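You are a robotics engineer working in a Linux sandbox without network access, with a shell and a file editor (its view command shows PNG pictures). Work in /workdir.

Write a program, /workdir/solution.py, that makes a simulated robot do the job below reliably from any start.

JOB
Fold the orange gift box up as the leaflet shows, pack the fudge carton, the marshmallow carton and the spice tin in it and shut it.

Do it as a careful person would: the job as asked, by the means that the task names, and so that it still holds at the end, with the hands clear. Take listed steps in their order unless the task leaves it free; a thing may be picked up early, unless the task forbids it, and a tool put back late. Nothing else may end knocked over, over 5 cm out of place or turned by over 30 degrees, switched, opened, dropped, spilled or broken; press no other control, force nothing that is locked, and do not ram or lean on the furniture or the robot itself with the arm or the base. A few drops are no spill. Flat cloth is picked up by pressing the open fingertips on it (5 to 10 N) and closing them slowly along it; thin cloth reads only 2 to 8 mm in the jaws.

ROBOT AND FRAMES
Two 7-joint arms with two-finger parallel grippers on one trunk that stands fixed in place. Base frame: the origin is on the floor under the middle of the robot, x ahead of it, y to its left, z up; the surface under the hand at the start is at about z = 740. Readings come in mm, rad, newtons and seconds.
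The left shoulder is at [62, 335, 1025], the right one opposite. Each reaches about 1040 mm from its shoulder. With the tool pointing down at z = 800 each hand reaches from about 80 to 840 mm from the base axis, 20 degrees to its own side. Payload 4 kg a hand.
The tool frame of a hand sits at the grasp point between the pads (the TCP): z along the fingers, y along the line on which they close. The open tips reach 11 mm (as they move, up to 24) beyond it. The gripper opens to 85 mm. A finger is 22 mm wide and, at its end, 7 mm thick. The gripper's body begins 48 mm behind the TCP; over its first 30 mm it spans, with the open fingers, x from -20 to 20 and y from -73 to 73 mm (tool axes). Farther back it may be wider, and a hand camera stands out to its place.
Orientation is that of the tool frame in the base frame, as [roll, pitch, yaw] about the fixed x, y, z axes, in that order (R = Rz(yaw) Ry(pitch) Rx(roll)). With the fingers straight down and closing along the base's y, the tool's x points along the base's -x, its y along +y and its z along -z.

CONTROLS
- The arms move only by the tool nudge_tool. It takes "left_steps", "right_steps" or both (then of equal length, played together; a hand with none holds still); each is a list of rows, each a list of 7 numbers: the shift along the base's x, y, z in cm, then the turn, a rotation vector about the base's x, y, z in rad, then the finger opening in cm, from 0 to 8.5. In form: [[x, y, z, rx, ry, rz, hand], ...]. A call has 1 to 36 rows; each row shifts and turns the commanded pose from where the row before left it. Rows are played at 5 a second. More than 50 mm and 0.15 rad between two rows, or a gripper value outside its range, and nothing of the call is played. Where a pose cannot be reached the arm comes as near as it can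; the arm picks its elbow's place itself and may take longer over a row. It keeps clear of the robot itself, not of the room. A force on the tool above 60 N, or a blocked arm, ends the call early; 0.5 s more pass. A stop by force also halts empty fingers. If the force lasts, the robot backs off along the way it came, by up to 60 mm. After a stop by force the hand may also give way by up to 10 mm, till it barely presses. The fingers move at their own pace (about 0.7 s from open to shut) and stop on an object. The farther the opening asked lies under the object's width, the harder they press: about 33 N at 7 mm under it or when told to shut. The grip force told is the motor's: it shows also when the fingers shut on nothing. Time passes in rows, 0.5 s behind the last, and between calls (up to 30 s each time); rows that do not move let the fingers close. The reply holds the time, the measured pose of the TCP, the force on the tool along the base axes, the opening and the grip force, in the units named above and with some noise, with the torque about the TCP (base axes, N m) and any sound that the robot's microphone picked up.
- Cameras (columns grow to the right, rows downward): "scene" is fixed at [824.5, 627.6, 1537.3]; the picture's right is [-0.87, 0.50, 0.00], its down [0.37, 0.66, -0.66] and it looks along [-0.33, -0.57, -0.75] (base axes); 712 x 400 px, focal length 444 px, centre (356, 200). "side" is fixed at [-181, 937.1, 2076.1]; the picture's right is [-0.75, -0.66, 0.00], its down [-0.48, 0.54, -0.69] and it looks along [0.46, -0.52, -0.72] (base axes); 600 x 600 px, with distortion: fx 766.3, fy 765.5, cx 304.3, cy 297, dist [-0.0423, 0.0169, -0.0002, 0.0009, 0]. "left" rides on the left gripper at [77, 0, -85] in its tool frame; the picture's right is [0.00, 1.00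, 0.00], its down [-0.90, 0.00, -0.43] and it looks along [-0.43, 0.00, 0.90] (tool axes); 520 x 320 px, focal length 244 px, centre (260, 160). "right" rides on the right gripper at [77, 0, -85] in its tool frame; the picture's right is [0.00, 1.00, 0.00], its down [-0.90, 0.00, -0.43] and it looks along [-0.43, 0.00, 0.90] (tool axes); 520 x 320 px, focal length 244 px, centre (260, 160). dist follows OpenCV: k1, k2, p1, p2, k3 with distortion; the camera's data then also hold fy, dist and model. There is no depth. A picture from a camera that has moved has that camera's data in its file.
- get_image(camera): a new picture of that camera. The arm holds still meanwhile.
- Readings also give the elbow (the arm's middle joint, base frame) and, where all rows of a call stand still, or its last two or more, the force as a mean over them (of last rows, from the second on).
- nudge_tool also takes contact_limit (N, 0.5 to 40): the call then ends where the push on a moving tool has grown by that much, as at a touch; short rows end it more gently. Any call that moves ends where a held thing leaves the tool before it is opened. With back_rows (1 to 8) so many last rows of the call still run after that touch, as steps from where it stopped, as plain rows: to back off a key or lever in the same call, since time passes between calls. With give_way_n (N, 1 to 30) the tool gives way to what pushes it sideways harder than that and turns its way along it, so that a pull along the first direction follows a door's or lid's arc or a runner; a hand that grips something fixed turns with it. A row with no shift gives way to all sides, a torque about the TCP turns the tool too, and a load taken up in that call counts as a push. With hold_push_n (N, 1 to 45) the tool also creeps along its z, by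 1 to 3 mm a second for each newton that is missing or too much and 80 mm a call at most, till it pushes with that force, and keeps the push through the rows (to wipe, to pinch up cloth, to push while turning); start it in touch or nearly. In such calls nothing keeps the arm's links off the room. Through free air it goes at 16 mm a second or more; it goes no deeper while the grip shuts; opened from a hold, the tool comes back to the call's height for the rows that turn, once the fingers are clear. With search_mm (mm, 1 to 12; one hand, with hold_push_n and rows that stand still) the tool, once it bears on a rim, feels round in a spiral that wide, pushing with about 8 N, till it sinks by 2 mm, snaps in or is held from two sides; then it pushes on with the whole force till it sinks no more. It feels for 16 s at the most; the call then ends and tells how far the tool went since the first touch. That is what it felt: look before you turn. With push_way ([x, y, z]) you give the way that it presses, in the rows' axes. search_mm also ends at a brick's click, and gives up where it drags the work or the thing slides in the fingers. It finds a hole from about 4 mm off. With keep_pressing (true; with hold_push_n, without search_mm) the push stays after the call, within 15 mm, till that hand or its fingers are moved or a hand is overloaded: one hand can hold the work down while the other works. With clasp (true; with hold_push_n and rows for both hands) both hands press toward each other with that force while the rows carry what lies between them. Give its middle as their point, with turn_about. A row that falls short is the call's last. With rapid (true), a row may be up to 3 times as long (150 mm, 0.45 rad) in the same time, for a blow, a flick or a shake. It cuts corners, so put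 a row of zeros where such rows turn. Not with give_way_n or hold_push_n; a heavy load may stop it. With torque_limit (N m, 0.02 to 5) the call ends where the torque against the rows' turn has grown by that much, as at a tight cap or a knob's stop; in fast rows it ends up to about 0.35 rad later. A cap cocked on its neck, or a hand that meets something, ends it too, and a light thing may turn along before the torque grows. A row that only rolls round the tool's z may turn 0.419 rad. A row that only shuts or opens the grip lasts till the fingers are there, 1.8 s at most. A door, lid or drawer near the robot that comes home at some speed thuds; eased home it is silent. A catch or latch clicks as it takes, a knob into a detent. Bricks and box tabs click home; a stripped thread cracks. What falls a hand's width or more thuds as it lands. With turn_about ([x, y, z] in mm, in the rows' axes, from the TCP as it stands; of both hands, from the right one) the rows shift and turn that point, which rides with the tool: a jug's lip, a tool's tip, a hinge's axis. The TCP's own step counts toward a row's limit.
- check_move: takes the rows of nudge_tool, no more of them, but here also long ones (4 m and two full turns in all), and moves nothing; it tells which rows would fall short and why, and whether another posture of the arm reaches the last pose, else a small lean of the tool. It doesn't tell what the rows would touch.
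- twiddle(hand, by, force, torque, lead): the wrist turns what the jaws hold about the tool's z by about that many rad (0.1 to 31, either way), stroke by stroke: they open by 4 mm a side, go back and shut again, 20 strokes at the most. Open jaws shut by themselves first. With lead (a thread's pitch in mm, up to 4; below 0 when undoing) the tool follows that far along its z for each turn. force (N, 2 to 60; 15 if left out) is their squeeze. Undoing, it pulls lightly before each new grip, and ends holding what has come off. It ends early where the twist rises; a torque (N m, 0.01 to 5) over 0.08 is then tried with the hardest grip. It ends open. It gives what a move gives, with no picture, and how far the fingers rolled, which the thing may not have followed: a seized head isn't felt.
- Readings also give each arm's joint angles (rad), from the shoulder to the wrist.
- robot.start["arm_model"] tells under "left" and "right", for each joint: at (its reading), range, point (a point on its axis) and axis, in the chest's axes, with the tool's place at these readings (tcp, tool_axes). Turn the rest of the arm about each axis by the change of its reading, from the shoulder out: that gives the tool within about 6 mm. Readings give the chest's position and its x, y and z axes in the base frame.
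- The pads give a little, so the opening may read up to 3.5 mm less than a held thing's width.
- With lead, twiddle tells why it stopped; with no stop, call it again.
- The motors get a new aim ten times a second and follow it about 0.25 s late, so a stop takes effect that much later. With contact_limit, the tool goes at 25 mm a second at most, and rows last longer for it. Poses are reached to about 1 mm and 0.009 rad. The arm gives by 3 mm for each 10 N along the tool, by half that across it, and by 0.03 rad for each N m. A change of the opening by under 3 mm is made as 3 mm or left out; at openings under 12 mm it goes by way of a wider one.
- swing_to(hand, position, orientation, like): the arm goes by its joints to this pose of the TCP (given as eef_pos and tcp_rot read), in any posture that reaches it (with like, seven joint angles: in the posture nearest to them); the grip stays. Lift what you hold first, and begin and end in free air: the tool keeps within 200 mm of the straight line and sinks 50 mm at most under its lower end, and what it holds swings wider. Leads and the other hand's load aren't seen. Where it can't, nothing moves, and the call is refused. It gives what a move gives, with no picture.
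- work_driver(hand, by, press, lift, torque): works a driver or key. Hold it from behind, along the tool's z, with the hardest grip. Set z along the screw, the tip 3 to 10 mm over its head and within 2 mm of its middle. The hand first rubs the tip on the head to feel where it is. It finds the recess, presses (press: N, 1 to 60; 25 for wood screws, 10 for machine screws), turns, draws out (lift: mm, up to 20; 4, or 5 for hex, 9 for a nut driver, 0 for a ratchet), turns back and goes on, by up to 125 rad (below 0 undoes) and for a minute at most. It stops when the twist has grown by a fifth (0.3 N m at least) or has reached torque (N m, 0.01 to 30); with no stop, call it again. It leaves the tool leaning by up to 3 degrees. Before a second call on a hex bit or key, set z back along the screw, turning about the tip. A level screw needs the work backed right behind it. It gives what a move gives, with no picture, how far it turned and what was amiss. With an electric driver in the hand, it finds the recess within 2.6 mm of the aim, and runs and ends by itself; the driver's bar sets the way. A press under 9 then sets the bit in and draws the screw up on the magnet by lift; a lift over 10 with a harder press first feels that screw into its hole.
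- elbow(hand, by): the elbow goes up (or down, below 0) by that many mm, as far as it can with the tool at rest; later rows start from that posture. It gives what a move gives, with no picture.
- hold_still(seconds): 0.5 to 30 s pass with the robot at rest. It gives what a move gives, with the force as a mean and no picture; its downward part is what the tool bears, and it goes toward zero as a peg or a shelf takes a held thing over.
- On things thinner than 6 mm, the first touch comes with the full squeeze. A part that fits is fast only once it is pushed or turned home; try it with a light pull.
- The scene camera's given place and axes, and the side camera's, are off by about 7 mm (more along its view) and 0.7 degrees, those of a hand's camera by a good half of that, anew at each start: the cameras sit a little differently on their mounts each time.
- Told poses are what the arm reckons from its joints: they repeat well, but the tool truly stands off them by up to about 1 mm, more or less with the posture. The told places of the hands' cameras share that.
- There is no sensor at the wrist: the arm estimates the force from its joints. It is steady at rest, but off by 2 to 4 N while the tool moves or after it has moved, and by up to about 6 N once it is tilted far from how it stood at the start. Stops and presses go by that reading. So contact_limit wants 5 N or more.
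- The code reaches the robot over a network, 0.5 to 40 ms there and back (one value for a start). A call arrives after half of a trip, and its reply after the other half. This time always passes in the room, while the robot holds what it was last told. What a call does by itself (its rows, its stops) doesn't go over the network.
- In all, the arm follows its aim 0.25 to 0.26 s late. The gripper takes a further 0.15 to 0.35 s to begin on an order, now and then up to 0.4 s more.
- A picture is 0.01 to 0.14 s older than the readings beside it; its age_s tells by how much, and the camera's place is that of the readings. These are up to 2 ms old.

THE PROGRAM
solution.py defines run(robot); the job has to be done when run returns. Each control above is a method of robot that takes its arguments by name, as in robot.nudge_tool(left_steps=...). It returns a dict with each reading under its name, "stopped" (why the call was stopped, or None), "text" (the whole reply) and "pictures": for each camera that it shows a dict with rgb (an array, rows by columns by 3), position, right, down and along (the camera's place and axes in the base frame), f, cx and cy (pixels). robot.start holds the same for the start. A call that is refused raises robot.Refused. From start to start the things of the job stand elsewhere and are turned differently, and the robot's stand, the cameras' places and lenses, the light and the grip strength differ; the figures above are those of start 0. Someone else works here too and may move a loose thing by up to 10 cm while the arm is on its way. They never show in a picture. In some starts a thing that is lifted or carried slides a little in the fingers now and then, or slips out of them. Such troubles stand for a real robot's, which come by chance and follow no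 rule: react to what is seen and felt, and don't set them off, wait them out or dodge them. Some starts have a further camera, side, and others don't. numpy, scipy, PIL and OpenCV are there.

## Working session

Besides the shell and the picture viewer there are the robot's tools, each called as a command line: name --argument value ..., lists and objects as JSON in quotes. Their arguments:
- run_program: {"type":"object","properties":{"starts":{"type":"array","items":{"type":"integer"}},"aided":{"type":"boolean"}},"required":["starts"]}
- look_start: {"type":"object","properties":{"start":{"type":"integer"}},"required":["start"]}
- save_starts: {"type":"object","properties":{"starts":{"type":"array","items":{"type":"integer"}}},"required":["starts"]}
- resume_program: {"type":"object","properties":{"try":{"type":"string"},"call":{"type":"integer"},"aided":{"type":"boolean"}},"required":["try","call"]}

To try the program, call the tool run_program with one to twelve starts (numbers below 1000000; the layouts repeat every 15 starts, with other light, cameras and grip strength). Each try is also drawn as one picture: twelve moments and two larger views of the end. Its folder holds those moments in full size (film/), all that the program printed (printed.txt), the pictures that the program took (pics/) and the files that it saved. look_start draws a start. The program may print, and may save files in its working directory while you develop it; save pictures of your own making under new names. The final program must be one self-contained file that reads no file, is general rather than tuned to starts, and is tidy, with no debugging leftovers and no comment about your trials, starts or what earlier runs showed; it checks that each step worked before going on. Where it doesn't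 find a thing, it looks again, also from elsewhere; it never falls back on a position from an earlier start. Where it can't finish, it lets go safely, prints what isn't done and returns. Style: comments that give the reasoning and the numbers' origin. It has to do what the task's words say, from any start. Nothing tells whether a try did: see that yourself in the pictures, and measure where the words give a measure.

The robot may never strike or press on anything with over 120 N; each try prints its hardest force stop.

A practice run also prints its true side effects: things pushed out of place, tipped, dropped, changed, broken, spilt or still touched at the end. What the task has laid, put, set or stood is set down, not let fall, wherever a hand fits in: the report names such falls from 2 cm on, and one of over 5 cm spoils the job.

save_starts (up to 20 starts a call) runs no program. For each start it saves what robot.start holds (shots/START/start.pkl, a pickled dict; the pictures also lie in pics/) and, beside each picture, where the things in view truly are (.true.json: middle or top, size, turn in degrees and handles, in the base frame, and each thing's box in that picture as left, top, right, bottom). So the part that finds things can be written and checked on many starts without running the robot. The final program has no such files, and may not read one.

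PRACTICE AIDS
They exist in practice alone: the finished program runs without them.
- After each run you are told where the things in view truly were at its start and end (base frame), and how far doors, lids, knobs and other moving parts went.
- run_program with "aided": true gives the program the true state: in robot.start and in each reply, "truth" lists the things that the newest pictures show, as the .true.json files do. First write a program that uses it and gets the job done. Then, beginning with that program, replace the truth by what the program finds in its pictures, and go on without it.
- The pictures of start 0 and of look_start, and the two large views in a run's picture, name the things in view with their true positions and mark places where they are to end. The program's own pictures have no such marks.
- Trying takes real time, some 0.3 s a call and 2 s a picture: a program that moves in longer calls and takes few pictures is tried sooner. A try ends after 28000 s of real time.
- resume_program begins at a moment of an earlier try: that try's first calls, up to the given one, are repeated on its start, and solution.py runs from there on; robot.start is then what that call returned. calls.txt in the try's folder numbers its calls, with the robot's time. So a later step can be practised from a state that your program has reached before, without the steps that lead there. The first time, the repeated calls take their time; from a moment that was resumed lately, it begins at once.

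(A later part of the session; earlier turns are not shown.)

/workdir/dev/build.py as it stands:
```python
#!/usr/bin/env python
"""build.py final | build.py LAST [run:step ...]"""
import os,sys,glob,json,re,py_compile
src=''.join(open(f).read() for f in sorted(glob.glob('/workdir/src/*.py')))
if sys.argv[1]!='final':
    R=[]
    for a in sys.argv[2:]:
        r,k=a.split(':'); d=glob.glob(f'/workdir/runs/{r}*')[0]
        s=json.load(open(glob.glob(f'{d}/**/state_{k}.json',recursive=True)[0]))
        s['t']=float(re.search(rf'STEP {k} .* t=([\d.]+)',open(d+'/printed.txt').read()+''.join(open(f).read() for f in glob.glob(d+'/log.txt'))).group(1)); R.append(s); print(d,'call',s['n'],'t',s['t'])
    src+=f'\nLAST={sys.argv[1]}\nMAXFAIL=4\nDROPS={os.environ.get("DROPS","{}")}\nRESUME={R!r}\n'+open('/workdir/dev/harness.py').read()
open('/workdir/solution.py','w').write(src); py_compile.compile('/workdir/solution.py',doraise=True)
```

resume_program --try "061_start103" --call 87 --aided true

```text
start 103: the program ran to its end; ended at 326 s after 84 calls; force stops 0; side effects: none; picture: runs/066_start103/film.png
truly, at the start (base frame, mm): orange gift box middle [554.0, 93.0, 741.0], turned 148.0 degrees; fudge carton middle [652.0, 405.0, 755.0], turned -155.0 degrees; orange gift box inside top [552.0, 90.0, 743.0], turned 148.0 degrees; marshmallow carton middle [490.0, 420.0, 756.0], turned 177.0 degrees; spice tin middle [622.0, -218.0, 756.0], turned 74.0 degrees; orange gift box left lid wing middle [549.0, -118.0, 741.0], turned to 0.0 degrees (shut 90.0, open 0.0); orange gift box lid middle [458.0, -59.0, 741.0], turned to -0.0 degrees (shut 90.0, open 0.0); orange gift box left back ear middle [610.0, -48.0, 741.0], turned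 to 0.0 degrees (shut 90.0, open 0.0); orange gift box tuck flap middle [412.0, -130.0, 741.0], turned to 0.0 degrees (shut 90.0, open 0.0); orange gift box back wall middle [506.0, 16.0, 741.0], turned to -0.0 degrees (shut 90.0, open 0.0); orange gift box left outer wall middle [662.0, 24.0, 741.0], turned to 0.0 degrees (shut 90.0, open 0.0); orange gift box right front ear middle [499.0, 234.0, 741.0], turned to -0.0 degrees (shut 90.0, open 0.0); orange gift box right lid wing middle [366.0, -2.0, 741.0], turned to 0.0 degrees (shut 90.0, open 0.0); orange gift box left wall top middle [689.0, 7.0, 741.0], turned to 0.0 degrees (shut 90.0, open 0.0); orange gift box left inner wall middle [716.0, -10.0, 741.0], turned to 0.0 degrees (shut 90.0, open 0.0); orange gift box right back ear middle [403.0, 83.0, 741.0], turned to 0.0 degrees (shut 90.0, open 0.0)
truly, at the end (base frame, mm): orange gift box middle [472.0, 0.0, 741.0], turned -90.0 degrees; fudge carton middle [652.0, 405.0, 755.0], turned -155.0 degrees; orange gift box inside top [476.0, 0.0, 743.0], turned -90.0 degrees; marshmallow carton middle [490.0, 420.0, 756.0], turned 177.0 degrees; spice tin middle [619.0, -400.0, 756.0], turned 73.0 degrees; orange gift box left lid wing middle [580.0, 107.0, 851.0], turned to 8.9 degrees (shut 90.0, open 0.0); orange gift box right lid wing middle [583.0, -109.0, 850.0], turned to 0.0 degrees (shut 90.0, open 0.0); orange gift box tuck flap middle [618.0, -1.0, 926.0], turned to 0.0 degrees (shut 90.0, open 0.0); orange gift box right back ear middle [520.0, -95.0, 778.0], turned to 90.2 degrees (shut 90.0, open 0.0); orange gift box right front ear middle [425.0, -95.0, 777.0], turned to 89.2 degrees (shut 90.0, open 0.0); orange gift box left front ear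 middle [401.0, 122.0, 767.0], turned to 0.0 degrees (shut 90.0, open 0.0); orange gift box left back ear middle [545.0, 122.0, 767.0], turned to -0.0 degrees (shut 90.0, open 0.0); orange gift box right inner wall middle [471.0, -192.0, 742.0], turned to -0.0 degrees (shut 90.0, open 0.0); orange gift box lid middle [583.0, -1.0, 849.0], turned to 0.5 degrees (shut 90.0, open 0.0); orange gift box left inner wall middle [472.0, 191.0, 742.0], turned to 0.1 degrees (shut 90.0, open 0.0); orange gift box right wall top middle [471.0, -160.0, 742.0], turned to -0.0 degrees (shut 90.0, open 0.0)
truly, parts that move: orange gift box left lid wing turns from 90 (shut) to 0 (open) degrees: 0 at the start, 0 to 16.1 on the way, 8.9 at the end; orange gift box lid turns from 90 (shut) to 0 (open) degrees: -0 at the start, -0.4 to 7.5 on the way, 0.5 at the end; orange gift box left back ear turns from 90 (shut) to 0 (open) degrees: 0 at the start, -0.4 to 0.3 on the way, -0 at the end; orange gift box tuck flap turns from 90 (shut) to 0 (open) degrees: 0 at the start, 0 to 0 on the way, 0 at the end; orange gift box back wall turns from 90 (shut) to 0 (open) degrees: -0 at the start, -0 to 133.8 on the way, 65 at the end; orange gift box left outer wall turns from 90 (shut) to 0 (open) degrees: 0 at the start, 0 to 0.3 on the way, 0.2 at the end; orange gift box right front ear turns from 90 (shut) to 0 (open) degrees: -0 at the start, -0 to 157 on the way, 89.2 at the end; orange gift box right lid wing turns from 90 (shut) to 0 (open) degrees: 0 at the start, 0 to 0 on the way, 0 at the end
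STEP 5 END #171 t=326.20 real=222
```

```bash
cd /workdir && cut -c1-200 runs/066_start103/log.txt
```

```text
  #90 look q0.98 at [353.3  -1.7 -94. ] err[ 0.3 -0.7  0. ] fr75 ba30 Lw5/9
STEP 2 lift the back wall #90 t=177.10 real=2
  #93 look q0.98 at [353.6  -1.8 -93.9] err[ 0.6 -0.8  0.1] fr75/75 ba30/28 Lw6
  #101 look q0.98 at [358.9  -0.4 -89.8] err[-0.1 -0.4  0.2] fr75 ba29 Lw6/9
  #104 look q0.99 at [358.8  -0.1 -89.8] err[-0.2 -0.1  0.2] fr75/75 ba29/28 Lw6/9
  #112 lift_back:1211 TEXT ['stopped in row 6 (right hand): the held thing left the tool; the commanded pose is now the measured one']
  #116 look q0.97 at [358.9  -0.1 -90. ] err[-0.1 -0.1  0. ] fr75 ba41 Lw8/9
STEP 3 raise the back wall #116 t=214.90 real=61
  #119 look q0.97 at [359.8  -0.  -90.1] err[ 0.8 -0.  -0.1] fr75/75 ba41/39 Lw7
  #127 look q0.91 at [500.4 -80.1 -89.9] err[ 0.4 -0.1  0.1] fr76 ba38 Lw7/9
  #131 look q0.99 at [500.2 -80.3 -89.9] err[ 0.2 -0.3  0.1] fr76/75 ba38/38 Lw9
  #144 look q0.97 at [501.6 -81.1 -89.5] err[ 0.6 -0.1  0.5] fr75 ba75 Lw8/9
STEP 4 fold in the right ears #144 t=268.30 real=146
  #147 look q0.96 at [501.8 -80.9 -89.7] err[0.8 0.1 0.3] fr75/74 ba74/74 Lw8/9
  #155 look q0.98 at [471.6  -0.5 -90. ] err[ 0.6 -0.5 -0. ] fr76 ba73 Lw8/9
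  #159 look q0.98 at [471.9  -0.8 -90.2] err[ 0.9 -0.8 -0.2] fr76/75 ba72/72 Lw8/9
  #171 look q0.98 at [472.2  -0.8 -90.2] err[ 0.2 -0.8 -0.2] fr69 ba66 Rfe89/89 Rbe91/90 Lw8/9
STEP 5 END #171 t=326.20 real=222
```

```bash
cd /workdir && python dev/build.py final && diff solution.py dev/final_061.py; cp solution.py dev/final_067.py; awk 'length>135{print FILENAME": "FNR": "length}' solution.py
```

```text
1471,1472c1471
<             # Under 30 degrees, the ear would lie in the way of the finger that is to get behind it.
<             Step("lift the back wall", self.lift_back, {"back": 42, "floor": 0}, slack=7),
---
>             Step("lift the back wall", self.lift_back, {"back": 42, "floor": 0}),
solution.py: 1200: 141
solution.py: 1281: 137
```

run_program --starts '[112,113,114,115,116,117,118,119,120,121,122,123]'

```text
start 112: the program ran to its end; ended at 893 s after 453 calls; force stops 0; side effects: none; picture: runs/067_start112/film.png
truly, at the start (base frame, mm): orange gift box middle [570.0, -131.0, 741.0], turned 48.0 degrees; fudge carton middle [487.0, 185.0, 755.0], turned 51.0 degrees; orange gift box inside top [567.0, -128.0, 743.0], turned 48.0 degrees; marshmallow carton middle [620.0, 148.0, 756.0], turned 151.0 degrees; spice tin middle [540.0, -448.0, 756.0], turned -135.0 degrees; orange gift box right lid wing middle [509.0, 71.0, 742.0], turned to 0.0 degrees (shut 90.0, open 0.0); orange gift box right back ear middle [586.0, 19.0, 741.0], turned to 0.0 degrees (shut 90.0, open 0.0); orange gift box lid middle [437.0, -10.0, 742.0], turned to 0.0 degrees (shut 90.0, open 0.0); orange gift box tuck flap middle [374.0, 47.0, 742.0], turned to -0.0 degrees (shut 90.0, open 0.0); orange gift box left inner wall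 middle [441.0, -273.0, 741.0], turned to 0.0 degrees (shut 90.0, open 0.0); orange gift box back wall middle [503.0, -70.0, 741.0], turned to 0.0 degrees (shut 90.0, open 0.0); orange gift box right wall top middle [678.0, -13.0, 741.0], turned to 0.0 degrees (shut 90.0, open 0.0); orange gift box left wall top middle [462.0, -249.0, 741.0], turned to 0.0 degrees (shut 90.0, open 0.0); orange gift box right inner wall middle [699.0, 11.0, 741.0], turned to 0.0 degrees (shut 90.0, open 0.0); orange gift box right outer wall middle [656.0, -37.0, 741.0], turned to -0.0 degrees (shut 90.0, open 0.0); orange gift box left outer wall middle [484.0, -225.0, 741.0], turned to -0.0 degrees (shut 90.0, open 0.0)
truly, at the end (base frame, mm): orange gift box middle [516.0, -5.0, 741.0], turned -94.0 degrees; fudge carton middle [521.0, 46.0, 758.0], turned -4.0 degrees; orange gift box inside top [520.0, -5.0, 743.0], turned -94.0 degrees; marshmallow carton middle [514.0, -6.0, 759.0], turned -4.0 degrees; spice tin middle [502.0, -61.0, 759.0], turned -85.0 degrees; orange gift box right wall top middle [511.0, -100.0, 800.0], turned to 81.7 degrees (shut 90.0, open 0.0); orange gift box left wall top middle [522.0, 90.0, 800.0], turned to 84.7 degrees (shut 90.0, open 0.0); orange gift box right lid wing middle [511.0, -92.0, 776.0], turned to 88.9 degrees (shut 90.0, open 0.0); orange gift box left lid wing middle [521.0, 83.0, 776.0], turned to 88.9 degrees (shut 90.0, open 0.0); orange gift box right outer wall middle [510.0, -103.0, 771.0], turned to 89.6 degrees (shut 90.0, open 0.0); orange gift box left outer wall middle [523.0, 94.0, 771.0], turned to 89.5 degrees (shut 90.0, open 0.0); orange gift box right inner wall middle [511.0, -96.0, 772.0], turned to 97.5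 degrees (shut 90.0, open 0.0); orange gift box left inner wall middle [522.0, 87.0, 772.0], turned to 94.6 degrees (shut 90.0, open 0.0); orange gift box right back ear middle [544.0, -102.0, 769.0], turned to 89.6 degrees (shut 90.0, open 0.0); orange gift box left front ear middle [488.0, 92.0, 770.0], turned to 89.5 degrees (shut 90.0, open 0.0); orange gift box left back ear middle [556.0, 88.0, 769.0], turned to 89.6 degrees (shut 90.0, open 0.0)
truly, parts that move: orange gift box right lid wing turns from 90 (shut) to 0 (open) degrees: 0 at the start, -1.2 to 151 on the way, 88.9 at the end; orange gift box right back ear turns from 90 (shut) to 0 (open) degrees: 0 at the start, 0 to 159.2 on the way, 89.6 at the end; orange gift box lid turns from 90 (shut) to 0 (open) degrees: 0 at the start, -5.7 to 90.4 on the way, 90.4 at the end; orange gift box tuck flap turns from 90 (shut) to 0 (open) degrees: -0 at the start, -0.2 to 127.4 on the way, 89.2 at the end; orange gift box left inner wall turns from 90 (shut) to 0 (open) degrees: 0 at the start, 0 to 110.3 on the way, 94.6 at the end; orange gift box back wall turns from 90 (shut) to 0 (open) degrees: 0 at the start, -1.2 to 133.7 on the way, 89.2 at the end; orange gift box right wall top turns from 90 (shut) to 0 (open) degrees: 0 at the start, 0 to 99.3 on the way, 81.7 at the end; orange gift box left wall top turns from 90 (shut) to 0 (open) degrees: 0 at the start, 0 to 89 on the way, 84.7 at the end
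move the things to be packed aside: the fudge carton is not squarely between the fingers
move the things to be packed aside: not done yet
pack the marshmallow carton: the marshmallow carton has slipped from the fingers
pack the marshmallow carton: not done yet
The box is folded, packed and shut.

start 113: the program ran to its end; ended at 803 s after 411 calls; force stops 0; side effects: none; picture: runs/067_start113/film.png
truly, at the start (base frame, mm): orange gift box middle [605.0, -31.0, 741.0], turned -73.0 degrees; fudge carton middle [649.0, 268.0, 755.0], turned 103.0 degrees; orange gift box inside top [609.0, -30.0, 743.0], turned -73.0 degrees; marshmallow carton middle [875.0, 201.0, 756.0], turned -179.0 degrees; spice tin middle [768.0, -248.0, 756.0], turned 25.0 degrees; orange gift box left inner wall middle [551.0, 153.0, 741.0], turned to 0.0 degrees (shut 90.0, open 0.0); orange gift box left wall top middle [560.0, 122.0, 741.0], turned to 0.0 degrees (shut 90.0, open 0.0); orange gift box left outer wall middle [569.0, 91.0, 741.0], turned to 0.0 degrees (shut 90.0, open 0.0); orange gift box right front ear middle [555.0, -174.0, 741.0], turned to -0.0 degrees (shut 90.0, open 0.0); orange gift box left front ear middle [485.0, 61.0, 741.0], turned to -0.0 degrees (shut 90.0, open 0.0); orange gift box left back ear middle [656.0, 111.0, 741.0], turned to 0.0 degrees (shut 90.0, open 0.0); orange gift box front wall middle [519.0, -57.0, 741.0], turned to 0.0 degrees (shut 90.0, open 0.0); orange gift box right outer wall middle [642.0, -153.0, 741.0], turned to 0.0 degrees (shut 90.0, open 0.0); orange gift box right wall top middle [651.0, -184.0, 741.0], turned to 0.0 degrees (shut 90.0, open 0.0); orange gift box right inner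 wall middle [660.0, -215.0, 741.0], turned to 0.0 degrees (shut 90.0, open 0.0); orange gift box left lid wing middle [748.0, 124.0, 741.0], turned to 0.0 degrees (shut 90.0, open 0.0)
truly, at the end (base frame, mm): orange gift box middle [551.0, -3.0, 741.0], turned -96.0 degrees; fudge carton middle [559.0, 46.0, 758.0], turned -6.0 degrees; orange gift box inside top [555.0, -3.0, 743.0], turned -96.0 degrees; marshmallow carton middle [549.0, -5.0, 759.0], turned -5.0 degrees; spice tin middle [535.0, -55.0, 759.0], turned 66.0 degrees; orange gift box right wall top middle [541.0, -98.0, 800.0], turned to 90.4 degrees (shut 90.0, open 0.0); orange gift box left wall top middle [561.0, 92.0, 800.0], turned to 76.8 degrees (shut 90.0, open 0.0); orange gift box right lid wing middle [542.0, -90.0, 776.0], turned to 88.9 degrees (shut 90.0, open 0.0); orange gift box right outer wall middle [541.0, -101.0, 771.0], turned to 89.5 degrees (shut 90.0, open 0.0); orange gift box right back ear middle [575.0, -101.0, 769.0], turned to 89.6 degrees (shut 90.0, open 0.0); orange gift box left lid wing middle [560.0, 84.0, 776.0], turned to 89.0 degrees (shut 90.0, open 0.0); orange gift box left outer wall middle [562.0, 95.0, 771.0], turned to 89.7 degrees (shut 90.0, open 0.0); orange gift box right inner wall middle [542.0, -94.0, 771.0], turned to 88.9 degrees (shut 90.0, open 0.0); orange gift box left inner wall middle [561.0, 88.0, 773.0], turned to 102.3 degrees (shut 90.0, open 0.0); orange gift box left front ear middle [527.0, 95.0, 770.0], turned to 89.6 degrees (shut 90.0, open 0.0); orange gift box left back ear middle [595.0, 88.0, 769.0], turned to 89.6 degrees (shut 90.0, open 0.0)
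truly, parts that move: orange gift box left inner wall turns from 90 (shut) to 0 (open) degrees: 0 at the start, 0 to 112.1 on the way, 102.3 at the end; orange gift box left wall top turns from 90 (shut) to 0 (open) degrees: 0 at the start, 0 to 80.5 on the way, 76.8 at the end; orange gift box left outer wall turns from 90 (shut) to 0 (open) degrees: 0 at the start, 0 to 93 on the way, 89.7 at the end; orange gift box right front ear turns from 90 (shut) to 0 (open) degrees: -0 at the start, -0 to 159.8 on the way, 89.5 at the end; orange gift box left front ear turns from 90 (shut) to 0 (open) degrees: -0 at the start, -0 to 165 on the way, 89.6 at the end; orange gift box left back ear turns from 90 (shut) to 0 (open) degrees: 0 at the start, -0.5 to 148.5 on the way, 89.6 at the end; orange gift box front wall turns from 90 (shut) to 0 (open) degrees: 0 at the start, 0 to 132 on the way, 89.2 at the end; orange gift box right outer wall turns from 90 (shut) to 0 (open) degrees: 0 at the start, 0 to 94.8 on the way, 89.5 at the end
The box is folded, packed and shut.

start 114: the program ran to its end; ended at 771 s after 395 calls; force stops 0; side effects: none; picture: runs/067_start114/film.png
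truly, at the start (base frame, mm): orange gift box middle [539.0, -79.0, 741.0], turned 4.0 degrees; fudge carton middle [488.0, 394.0, 755.0], turned 74.0 degrees; orange gift box inside top [538.0, -75.0, 743.0], turned 4.0 degrees; marshmallow carton middle [579.0, 284.0, 756.0], turned -153.0 degrees; spice tin middle [660.0, -228.0, 756.0], turned 155.0 degrees; orange gift box tuck flap middle [522.0, 185.0, 741.0], turned to -0.0 degrees (shut 90.0, open 0.0); orange gift box lid middle [527.0, 100.0, 741.0], turned to -0.0 degrees (shut 90.0, open 0.0); orange gift box left lid wing middle [419.0, 95.0, 741.0], turned to 0.0 degrees (shut 90.0, open 0.0); orange gift box right lid wing middle [635.0, 108.0, 741.0], turned to 0.0 degrees (shut 90.0, open 0.0); orange gift box back wall middle [533.0, 11.0, 741.0], turned to -0.0 degrees (shut 90.0, open 0.0); orange gift box left back ear middle [411.0, 2.0, 741.0], turned to 0.0 degrees (shut 90.0, open 0.0); orange gift box left front ear middle [422.0, -176.0, 741.0], turned to -0.0 degrees (shut 90.0, open 0.0); orange gift box left outer wall middle [411.0, -87.0, 741.0], turned to -0.0 degrees (shut 90.0, open 0.0); orange gift box right back ear middle [655.0, 18.0, 741.0], turned to 0.0 degrees (shut 90.0, open 0.0); orange gift box left wall top middle [379.0, -89.0, 741.0], turned to 0.0 degrees (shut 90.0, open 0.0); orange gift box left inner wall middle [347.0, -91.0, 741.0], turned to 0.0 degrees (shut 90.0, open 0.0)
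truly, at the end (base frame, mm): orange gift box middle [514.0, 0.0, 741.0], turned -93.0 degrees; fudge carton middle [514.0, 50.0, 758.0], turned -3.0 degrees; orange gift box inside top [518.0, 0.0, 743.0], turned -93.0 degrees; marshmallow carton middle [503.0, -2.0, 759.0], turned -2.0 degrees; spice tin middle [500.0, -49.0, 759.0], turned -161.0 degrees; orange gift box right wall top middle [509.0, -95.0, 800.0], turned to 81.9 degrees (shut 90.0, open 0.0); orange gift box left wall top middle [519.0, 95.0, 800.0], turned to 79.0 degrees (shut 90.0, open 0.0); orange gift box right lid wing middle [509.0, -87.0, 776.0], turned to 89.0 degrees (shut 90.0, open 0.0); orange gift box right outer wall middle [508.0, -98.0, 771.0], turned to 89.6 degrees (shut 90.0, open 0.0); orange gift box right inner wall middle [509.0, -91.0, 772.0], turned to 97.3 degrees (shut 90.0, open 0.0); orange gift box left lid wing middle [519.0, 88.0, 776.0], turned to 89.0 degrees (shut 90.0, open 0.0); orange gift box left outer wall middle [519.0, 99.0, 771.0], turned to 89.6 degrees (shut 90.0, open 0.0); orange gift box right back ear middle [542.0, -96.0, 769.0], turned to 89.6 degrees (shut 90.0, open 0.0); orange gift box left inner wall middle [519.0, 92.0, 772.0], turned to 100.2 degrees (shut 90.0, open 0.0); orange gift box left front ear middle [485.0, 97.0, 770.0], turned to 89.5 degrees (shut 90.0, open 0.0); orange gift box right front ear middle [474.0, -93.0, 770.0], turned to 89.5 degrees (shut 90.0, open 0.0)
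truly, parts that move: orange gift box tuck flap turns from 90 (shut) to 0 (open) degrees: -0 at the start, -1.2 to 121.9 on the way, 88.6 at the end; orange gift box lid turns from 90 (shut) to 0 (open) degrees: -0 at the start, -5.1 to 91 on the way, 91 at the end; orange gift box left lid wing turns from 90 (shut) to 0 (open) degrees: 0 at the start, -0.8 to 150.7 on the way, 89 at the end; orange gift box right lid wing turns from 90 (shut) to 0 (open) degrees: 0 at the start, -1.1 to 149.7 on the way, 89 at the end; orange gift box back wall turns from 90 (shut) to 0 (open) degrees: -0 at the start, -1 to 133.8 on the way, 89.2 at the end; orange gift box left back ear turns from 90 (shut) to 0 (open) degrees: 0 at the start, -1 to 151.5 on the way, 89.6 at the end; orange gift box left front ear turns from 90 (shut) to 0 (open) degrees: -0 at the start, -0.1 to 162 on the way, 89.5 at the end; orange gift box left outer wall turns from 90 (shut) to 0 (open) degrees: -0 at the start, -0.3 to 94.2 on the way, 89.6 at the end
The box is folded, packed and shut.

start 115: the program ran to its end; ended at 828 s after 431 calls; force stops 1, the hardest at 60 N; side effects: none; picture: runs/067_start115/film.png
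truly, at the start (base frame, mm): orange gift box middle [528.0, -129.0, 741.0], turned 20.0 degrees; fudge carton middle [555.0, 225.0, 755.0], turned 89.0 degrees; orange gift box inside top [527.0, -125.0, 743.0], turned 20.0 degrees; marshmallow carton middle [700.0, 321.0, 756.0], turned 127.0 degrees; spice tin middle [698.0, -303.0, 756.0], turned 106.0 degrees; orange gift box front wall middle [559.0, -213.0, 741.0], turned to 0.0 degrees (shut 90.0, open 0.0); orange gift box left front ear middle [444.0, -255.0, 741.0], turned to -0.0 degrees (shut 90.0, open 0.0); orange gift box left outer wall middle [408.0, -173.0, 741.0], turned to 0.0 degrees (shut 90.0, open 0.0); orange gift box left wall top middle [378.0, -184.0, 741.0], turned to 0.0 degrees (shut 90.0, open 0.0); orange gift box back wall middle [497.0, -44.0, 741.0], turned to -0.0 degrees (shut 90.0, open 0.0); orange gift box left inner wall middle [348.0, -195.0, 741.0], turned to 0.0 degrees (shut 90.0, open 0.0); orange gift box left back ear middle [382.0, -87.0, 741.0], turned to 0.0 degrees (shut 90.0, open 0.0); orange gift box right front ear middle [674.0, -170.0, 741.0], turned to -0.0 degrees (shut 90.0, open 0.0); orange gift box right outer wall middle [648.0, -84.0, 741.0], turned to 0.0 degrees (shut 90.0, open 0.0); orange gift box tuck flap middle [436.0, 120.0, 741.0], turned to -0.0 degrees (shut 90.0, open 0.0); orange gift box right wall top middle [678.0, -73.0, 741.0], turned to 0.0 degrees (shut 90.0, open 0.0)
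truly, at the end (base frame, mm): orange gift box middle [519.0, 2.0, 741.0], turned -91.0 degrees; marshmallow carton middle [516.0, -1.0, 759.0], turned -1.0 degrees; spice tin middle [506.0, -49.0, 759.0], turned 152.0 degrees; orange gift box right wall top middle [517.0, -94.0, 800.0], turned to 84.3 degrees (shut 90.0, open 0.0); orange gift box left wall top middle [520.0, 97.0, 800.0], turned to 85.6 degrees (shut 90.0, open 0.0); orange gift box right lid wing middle [517.0, -86.0, 776.0], turned to 88.9 degrees (shut 90.0, open 0.0); orange gift box left lid wing middle [520.0, 89.0, 776.0], turned to 88.9 degrees (shut 90.0, open 0.0); orange gift box left outer wall middle [520.0, 100.0, 771.0], turned to 89.5 degrees (shut 90.0, open 0.0); orange gift box right outer wall middle [517.0, -97.0, 771.0], turned to 89.5 degrees (shut 90.0, open 0.0); orange gift box right inner wall middle [518.0, -90.0, 772.0], turned to 95.0 degrees (shut 90.0, open 0.0); orange gift box left inner wall middle [520.0, 93.0, 772.0], turned to 93.7 degrees (shut 90.0, open 0.0); orange gift box left front ear middle [486.0, 97.0, 770.0], turned to 89.5 degrees (shut 90.0, open 0.0); orange gift box right back ear middle [551.0, -94.0, 769.0], turned to 89.6 degrees (shut 90.0, open 0.0); orange gift box right front ear middle [483.0, -93.0, 770.0], turned to 89.5 degrees (shut 90.0, open 0.0); orange gift box left back ear middle [554.0, 96.0, 769.0], turned to 89.6 degrees (shut 90.0, open 0.0); orange gift box lid middle [519.0, 2.0, 797.0], turned to 90.7 degrees (shut 90.0, open 0.0)
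truly, parts that move: orange gift box front wall turns from 90 (shut) to 0 (open) degrees: 0 at the start, 0 to 133 on the way, 89.2 at the end; orange gift box left front ear turns from 90 (shut) to 0 (open) degrees: -0 at the start, -0 to 161.5 on the way, 89.5 at the end; orange gift box left outer wall turns from 90 (shut) to 0 (open) degrees: 0 at the start, -0.2 to 94.2 on the way, 89.5 at the end; orange gift box left wall top turns from 90 (shut) to 0 (open) degrees: 0 at the start, 0 to 89.9 on the way, 85.6 at the end; orange gift box back wall turns from 90 (shut) to 0 (open) degrees: -0 at the start, -1.1 to 134 on the way, 89.2 at the end; orange gift box left inner wall turns from 90 (shut) to 0 (open) degrees: 0 at the start, 0 to 110.9 on the way, 93.7 at the end; orange gift box left back ear turns from 90 (shut) to 0 (open) degrees: 0 at the start, -0.5 to 152.2 on the way, 89.6 at the end; orange gift box right front ear turns from 90 (shut) to 0 (open) degrees: -0 at the start, -0 to 159 on the way, 89.5 at the end
raise the right outer wall: stopped in row 14 (right hand): the force on the tool passed its limit at 60 N (the readings are from after the stop); the commanded pose is now the measured one
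raise the right outer wall: not done yet
The box is folded, packed and shut.

start 116: the program ran to its end; ended at 829 s after 416 calls; force stops 0; side effects: none; picture: runs/067_start116/film.png
truly, at the start (base frame, mm): orange gift box middle [478.0, 140.0, 741.0], turned -56.0 degrees; fudge carton middle [638.0, 458.0, 755.0], turned -141.0 degrees; orange gift box inside top [482.0, 142.0, 743.0], turned -56.0 degrees; marshmallow carton middle [521.0, 419.0, 756.0], turned 60.0 degrees; spice tin middle [546.0, -171.0, 756.0], turned -143.0 degrees; orange gift box left back ear middle [484.0, 291.0, 741.0], turned to 0.0 degrees (shut 90.0, open 0.0); orange gift box left lid wing middle [567.0, 331.0, 741.0], turned to 0.0 degrees (shut 90.0, open 0.0); orange gift box left inner wall middle [371.0, 299.0, 741.0], turned to 0.0 degrees (shut 90.0, open 0.0); orange gift box left wall top middle [389.0, 273.0, 741.0], turned to 0.0 degrees (shut 90.0, open 0.0); orange gift box left outer wall middle [407.0, 246.0, 741.0], turned to 0.0 degrees (shut 90.0, open 0.0); orange gift box right front ear middle [473.0, -11.0, 741.0], turned to -0.0 degrees (shut 90.0, open 0.0); orange gift box front wall middle [404.0, 90.0, 741.0], turned to 0.0 degrees (shut 90.0, open 0.0); orange gift box lid middle [627.0, 241.0, 741.0], turned to -0.0 degrees (shut 90.0, open 0.0); orange gift box back wall middle [553.0, 191.0, 741.0], turned to -0.0 degrees (shut 90.0, open 0.0); orange gift box tuck flap middle [698.0, 288.0, 741.0], turned to -0.0 degrees (shut 90.0, open 0.0); orange gift box left front ear middle [336.0, 191.0, 741.0], turned to -0.0 degrees (shut 90.0, open 0.0)
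truly, at the end (base frame, mm): orange gift box middle [517.0, 0.0, 741.0], turned -91.0 degrees; fudge carton middle [514.0, 46.0, 758.0], turned -1.0 degrees; marshmallow carton middle [514.0, -5.0, 759.0], turned 0.0 degrees; orange gift box right wall top middle [516.0, -96.0, 799.0], turned to 90.7 degrees (shut 90.0, open 0.0); orange gift box left wall top middle [518.0, 95.0, 800.0], turned to 87.4 degrees (shut 90.0, open 0.0); orange gift box right lid wing middle [516.0, -88.0, 776.0], turned to 88.9 degrees (shut 90.0, open 0.0); orange gift box left lid wing middle [518.0, 87.0, 776.0], turned to 88.9 degrees (shut 90.0, open 0.0); orange gift box right outer wall middle [516.0, -99.0, 771.0], turned to 89.5 degrees (shut 90.0, open 0.0); orange gift box left outer wall middle [518.0, 98.0, 771.0], turned to 89.5 degrees (shut 90.0, open 0.0); orange gift box left inner wall middle [518.0, 91.0, 771.0], turned to 91.9 degrees (shut 90.0, open 0.0); orange gift box right inner wall middle [516.0, -92.0, 771.0], turned to 88.6 degrees (shut 90.0, open 0.0); orange gift box right back ear middle [550.0, -96.0, 769.0], turned to 89.6 degrees (shut 90.0, open 0.0); orange gift box left front ear middle [484.0, 95.0, 770.0], turned to 89.5 degrees (shut 90.0, open 0.0); orange gift box right front ear middle [481.0, -95.0, 770.0], turned to 89.5 degrees (shut 90.0, open 0.0); orange gift box left back ear middle [552.0, 94.0, 769.0], turned to 89.5 degrees (shut 90.0, open 0.0); orange gift box lid middle [518.0, 0.0, 797.0], turned to 91.0 degrees (shut 90.0, open 0.0)
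truly, parts that move: orange gift box left back ear turns from 90 (shut) to 0 (open) degrees: 0 at the start, -0.5 to 151.3 on the way, 89.5 at the end; orange gift box left lid wing turns from 90 (shut) to 0 (open) degrees: 0 at the start, -1.7 to 152.6 on the way, 88.9 at the end; orange gift box left inner wall turns from 90 (shut) to 0 (open) degrees: 0 at the start, 0 to 110 on the way, 91.9 at the end; orange gift box left wall top turns from 90 (shut) to 0 (open) degrees: 0 at the start, 0 to 92.1 on the way, 87.4 at the end; orange gift box left outer wall turns from 90 (shut) to 0 (open) degrees: 0 at the start, 0 to 94.8 on the way, 89.5 at the end; orange gift box right front ear turns from 90 (shut) to 0 (open) degrees: -0 at the start, -0 to 158.4 on the way, 89.5 at the end; orange gift box front wall turns from 90 (shut) to 0 (open) degrees: 0 at the start, 0 to 132.5 on the way, 89.2 at the end; orange gift box lid turns from 90 (shut) to 0 (open) degrees: -0 at the start, -5.5 to 91 on the way, 91 at the end
move the things to be packed aside: the marshmallow carton is not squarely between the fingers
move the things to be packed aside: not done yet
The box is folded, packed and shut.

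start 117: the program ran to its end; ended at 765 s after 401 calls; force stops 0; side effects: none; picture: runs/067_start117/film.png
truly, at the start (base frame, mm): orange gift box middle [599.0, -17.0, 741.0], turned -165.0 degrees; fudge carton middle [688.0, 300.0, 755.0], turned 166.0 degrees; orange gift box inside top [600.0, -21.0, 743.0], turned -165.0 degrees; marshmallow carton middle [652.0, 200.0, 756.0], turned -10.0 degrees; spice tin middle [595.0, -392.0, 756.0], turned 50.0 degrees; orange gift box right lid wing middle [540.0, -220.0, 741.0], turned to 0.0 degrees (shut 90.0, open 0.0); orange gift box right back ear middle [503.0, -135.0, 741.0], turned to 0.0 degrees (shut 90.0, open 0.0); orange gift box lid middle [645.0, -191.0, 741.0], turned to -0.0 degrees (shut 90.0, open 0.0); orange gift box back wall middle [622.0, -105.0, 741.0], turned to -0.0 degrees (shut 90.0, open 0.0); orange gift box right outer wall middle [475.0, -50.0, 741.0], turned to -0.0 degrees (shut 90.0, open 0.0); orange gift box right wall top middle [444.0, -59.0, 741.0], turned to -0.0 degrees (shut 90.0, open 0.0); orange gift box right inner wall middle [413.0, -67.0, 741.0], turned to -0.0 degrees (shut 90.0, open 0.0); orange gift box tuck flap middle [667.0, -273.0, 741.0], turned to -0.0 degrees (shut 90.0, open 0.0); orange gift box right front ear middle [457.0, 37.0, 741.0], turned to -0.0 degrees (shut 90.0, open 0.0); orange gift box left lid wing middle [750.0, -164.0, 741.0], turned to 0.0 degrees (shut 90.0, open 0.0); orange gift box front wall middle [575.0, 70.0, 741.0], turned to 0.0 degrees (shut 90.0, open 0.0)
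truly, at the end (base frame, mm): orange gift box middle [516.0, -2.0, 741.0], turned -92.0 degrees; fudge carton middle [521.0, 47.0, 758.0], turned -3.0 degrees; orange gift box inside top [520.0, -2.0, 743.0], turned -92.0 degrees; marshmallow carton middle [514.0, -5.0, 759.0], turned 176.0 degrees; spice tin middle [504.0, -55.0, 759.0], turned 94.0 degrees; orange gift box right wall top middle [512.0, -97.0, 800.0], turned to 84.9 degrees (shut 90.0, open 0.0); orange gift box left wall top middle [520.0, 93.0, 800.0], turned to 88.4 degrees (shut 90.0, open 0.0); orange gift box right lid wing middle [512.0, -89.0, 776.0], turned to 89.0 degrees (shut 90.0, open 0.0); orange gift box right outer wall middle [512.0, -100.0, 771.0], turned to 89.5 degrees (shut 90.0, open 0.0); orange gift box left lid wing middle [520.0, 86.0, 776.0], turned to 88.9 degrees (shut 90.0, open 0.0); orange gift box right inner wall middle [512.0, -93.0, 772.0], turned to 94.4 degrees (shut 90.0, open 0.0); orange gift box left outer wall middle [520.0, 97.0, 771.0], turned to 89.5 degrees (shut 90.0, open 0.0); orange gift box right back ear middle [546.0, -98.0, 769.0], turned to 89.6 degrees (shut 90.0, open 0.0); orange gift box left inner wall middle [520.0, 90.0, 771.0], turned to 90.8 degrees (shut 90.0, open 0.0); orange gift box left front ear middle [486.0, 95.0, 770.0], turned to 89.5 degrees (shut 90.0, open 0.0); orange gift box right front ear middle [478.0, -95.0, 770.0], turned to 89.5 degrees (shut 90.0, open 0.0)
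truly, parts that move: orange gift box right lid wing turns from 90 (shut) to 0 (open) degrees: 0 at the start, -0.9 to 150.6 on the way, 89 at the end; orange gift box right back ear turns from 90 (shut) to 0 (open) degrees: 0 at the start, -0.2 to 158.5 on the way, 89.6 at the end; orange gift box lid turns from 90 (shut) to 0 (open) degrees: -0 at the start, -5.7 to 91 on the way, 91 at the end; orange gift box back wall turns from 90 (shut) to 0 (open) degrees: -0 at the start, -1 to 134.3 on the way, 89.2 at the end; orange gift box right outer wall turns from 90 (shut) to 0 (open) degrees: -0 at the start, -0 to 94 on the way, 89.5 at the end; orange gift box right wall top turns from 90 (shut) to 0 (open) degrees: -0 at the start, -0 to 98.9 on the way, 84.9 at the end; orange gift box right inner wall turns from 90 (shut) to 0 (open) degrees: -0 at the start, -0 to 109 on the way, 94.4 at the end; orange gift box tuck flap turns from 90 (shut) to 0 (open) degrees: -0 at the start, -0 to 123.5 on the way, 88.6 at the end
The box is folded, packed and shut.

start 118: the program ran to its end; ended at 769 s after 397 calls; force stops 0; side effects: none; picture: runs/067_start118/film.png
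truly, at the start (base frame, mm): orange gift box middle [554.0, 93.0, 741.0], turned 148.0 degrees; fudge carton middle [652.0, 405.0, 755.0], turned -155.0 degrees; orange gift box inside top [552.0, 90.0, 743.0], turned 148.0 degrees; marshmallow carton middle [490.0, 420.0, 756.0], turned 177.0 degrees; spice tin middle [622.0, -218.0, 756.0], turned 74.0 degrees; orange gift box left lid wing middle [549.0, -118.0, 741.0], turned to 0.0 degrees (shut 90.0, open 0.0); orange gift box lid middle [458.0, -59.0, 741.0], turned to -0.0 degrees (shut 90.0, open 0.0); orange gift box left back ear middle [610.0, -48.0, 741.0], turned to 0.0 degrees (shut 90.0, open 0.0); orange gift box back wall middle [506.0, 16.0, 741.0], turned to -0.0 degrees (shut 90.0, open 0.0); orange gift box tuck flap middle [412.0, -130.0, 741.0], turned to 0.0 degrees (shut 90.0, open 0.0); orange gift box right front ear middle [499.0, 234.0, 741.0], turned to -0.0 degrees (shut 90.0, open 0.0); orange gift box right inner wall middle [393.0, 196.0, 741.0], turned to 0.0 degrees (shut 90.0, open 0.0); orange gift box right wall top middle [419.0, 179.0, 741.0], turned to 0.0 degrees (shut 90.0, open 0.0); orange gift box left outer wall middle [662.0, 24.0, 741.0], turned to 0.0 degrees (shut 90.0, open 0.0); orange gift box right outer wall middle [447.0, 161.0, 741.0], turned to 0.0 degrees (shut 90.0, open 0.0); orange gift box left wall top middle [689.0, 7.0, 741.0], turned to 0.0 degrees (shut 90.0, open 0.0)
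truly, at the end (base frame, mm): orange gift box middle [515.0, -5.0, 741.0], turned -94.0 degrees; fudge carton middle [517.0, 46.0, 758.0], turned -4.0 degrees; orange gift box inside top [519.0, -5.0, 743.0], turned -94.0 degrees; marshmallow carton middle [512.0, -6.0, 759.0], turned -4.0 degrees; spice tin middle [499.0, -58.0, 759.0], turned 116.0 degrees; orange gift box right wall top middle [508.0, -100.0, 799.0], turned to 90.6 degrees (shut 90.0, open 0.0); orange gift box left wall top middle [521.0, 90.0, 800.0], turned to 88.5 degrees (shut 90.0, open 0.0); orange gift box right lid wing middle [509.0, -92.0, 776.0], turned to 88.9 degrees (shut 90.0, open 0.0); orange gift box right outer wall middle [508.0, -103.0, 771.0], turned to 89.5 degrees (shut 90.0, open 0.0); orange gift box right inner wall middle [509.0, -96.0, 771.0], turned to 88.7 degrees (shut 90.0, open 0.0); orange gift box left lid wing middle [521.0, 83.0, 776.0], turned to 88.9 degrees (shut 90.0, open 0.0); orange gift box left outer wall middle [521.0, 94.0, 771.0], turned to 89.5 degrees (shut 90.0, open 0.0); orange gift box right back ear middle [542.0, -102.0, 769.0], turned to 89.6 degrees (shut 90.0, open 0.0); orange gift box left inner wall middle [521.0, 87.0, 771.0], turned to 90.8 degrees (shut 90.0, open 0.0); orange gift box left front ear middle [487.0, 93.0, 770.0], turned to 89.5 degrees (shut 90.0, open 0.0); orange gift box right front ear middle [474.0, -97.0, 770.0], turned to 89.5 degrees (shut 90.0, open 0.0)
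truly, parts that move: orange gift box left lid wing turns from 90 (shut) to 0 (open) degrees: 0 at the start, -3 to 153.7 on the way, 88.9 at the end; orange gift box lid turns from 90 (shut) to 0 (open) degrees: -0 at the start, -4.8 to 91 on the way, 91 at the end; orange gift box left back ear turns from 90 (shut) to 0 (open) degrees: 0 at the start, -0.6 to 153 on the way, 89.5 at the end; orange gift box back wall turns from 90 (shut) to 0 (open) degrees: -0 at the start, -0.7 to 134.3 on the way, 89.2 at the end; orange gift box tuck flap turns from 90 (shut) to 0 (open) degrees: 0 at the start, -0.5 to 122.6 on the way, 88.6 at the end; orange gift box right front ear turns from 90 (shut) to 0 (open) degrees: -0 at the start, -0 to 157.3 on the way, 89.5 at the end; orange gift box right inner wall turns from 90 (shut) to 0 (open) degrees: 0 at the start, 0 to 108.7 on the way, 88.7 at the end; orange gift box right wall top turns from 90 (shut) to 0 (open) degrees: 0 at the start, 0 to 99.3 on the way, 90.6 at the end
The box is folded, packed and shut.

start 119: the program ran to its end; ended at 826 s after 421 calls; force stops 0; side effects: none; picture: runs/067_start119/film.png
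truly, at the start (base frame, mm): orange gift box middle [566.0, -18.0, 741.0], turned 76.0 degrees; fudge carton middle [610.0, 347.0, 755.0], turned -101.0 degrees; orange gift box inside top [562.0, -17.0, 743.0], turned 76.0 degrees; marshmallow carton middle [487.0, 409.0, 756.0], turned 47.0 degrees; spice tin middle [755.0, -315.0, 756.0], turned -165.0 degrees; orange gift box left back ear middle [450.0, -115.0, 741.0], turned to 0.0 degrees (shut 90.0, open 0.0); orange gift box right inner wall middle [612.0, 169.0, 741.0], turned to 0.0 degrees (shut 90.0, open 0.0); orange gift box left lid wing middle [364.0, -79.0, 741.0], turned to 0.0 degrees (shut 90.0, open 0.0); orange gift box left outer wall middle [535.0, -141.0, 741.0], turned to 0.0 degrees (shut 90.0, open 0.0); orange gift box left wall top middle [527.0, -173.0, 741.0], turned to 0.0 degrees (shut 90.0, open 0.0); orange gift box right back ear middle [509.0, 123.0, 741.0], turned to 0.0 degrees (shut 90.0, open 0.0); orange gift box left inner wall middle [520.0, -204.0, 741.0], turned to 0.0 degrees (shut 90.0, open 0.0); orange gift box right lid wing middle [416.0, 131.0, 741.0], turned to 0.0 degrees (shut 90.0, open 0.0); orange gift box back wall middle [478.0, 4.0, 741.0], turned to -0.0 degrees (shut 90.0, open 0.0); orange gift box right wall top middle [604.0, 138.0, 741.0], turned to 0.0 degrees (shut 90.0, open 0.0); orange gift box lid middle [392.0, 26.0, 741.0], turned to -0.0 degrees (shut 90.0, open 0.0)
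truly, at the end (base frame, mm): orange gift box middle [510.0, -4.0, 741.0], turned -96.0 degrees; orange gift box inside top [514.0, -4.0, 743.0], turned -96.0 degrees; marshmallow carton middle [504.0, -6.0, 759.0], turned 174.0 degrees; spice tin middle [493.0, -57.0, 759.0], turned -125.0 degrees; orange gift box right wall top middle [500.0, -99.0, 800.0], turned to 81.7 degrees (shut 90.0, open 0.0); orange gift box left wall top middle [520.0, 91.0, 800.0], turned to 85.1 degrees (shut 90.0, open 0.0); orange gift box right lid wing middle [501.0, -91.0, 776.0], turned to 89.0 degrees (shut 90.0, open 0.0); orange gift box right outer wall middle [500.0, -102.0, 771.0], turned to 89.6 degrees (shut 90.0, open 0.0); orange gift box right inner wall middle [501.0, -95.0, 772.0], turned to 97.5 degrees (shut 90.0, open 0.0); orange gift box left lid wing middle [519.0, 83.0, 776.0], turned to 89.0 degrees (shut 90.0, open 0.0); orange gift box left outer wall middle [520.0, 94.0, 771.0], turned to 89.5 degrees (shut 90.0, open 0.0); orange gift box right back ear middle [534.0, -102.0, 769.0], turned to 89.6 degrees (shut 90.0, open 0.0); orange gift box left inner wall middle [519.0, 87.0, 772.0], turned to 94.2 degrees (shut 90.0, open 0.0); orange gift box left front ear middle [485.0, 94.0, 770.0], turned to 89.6 degrees (shut 90.0, open 0.0); orange gift box right front ear middle [466.0, -95.0, 770.0], turned to 89.5 degrees (shut 90.0, open 0.0); orange gift box left back ear middle [553.0, 87.0, 769.0], turned to 89.6 degrees (shut 90.0, open 0.0)
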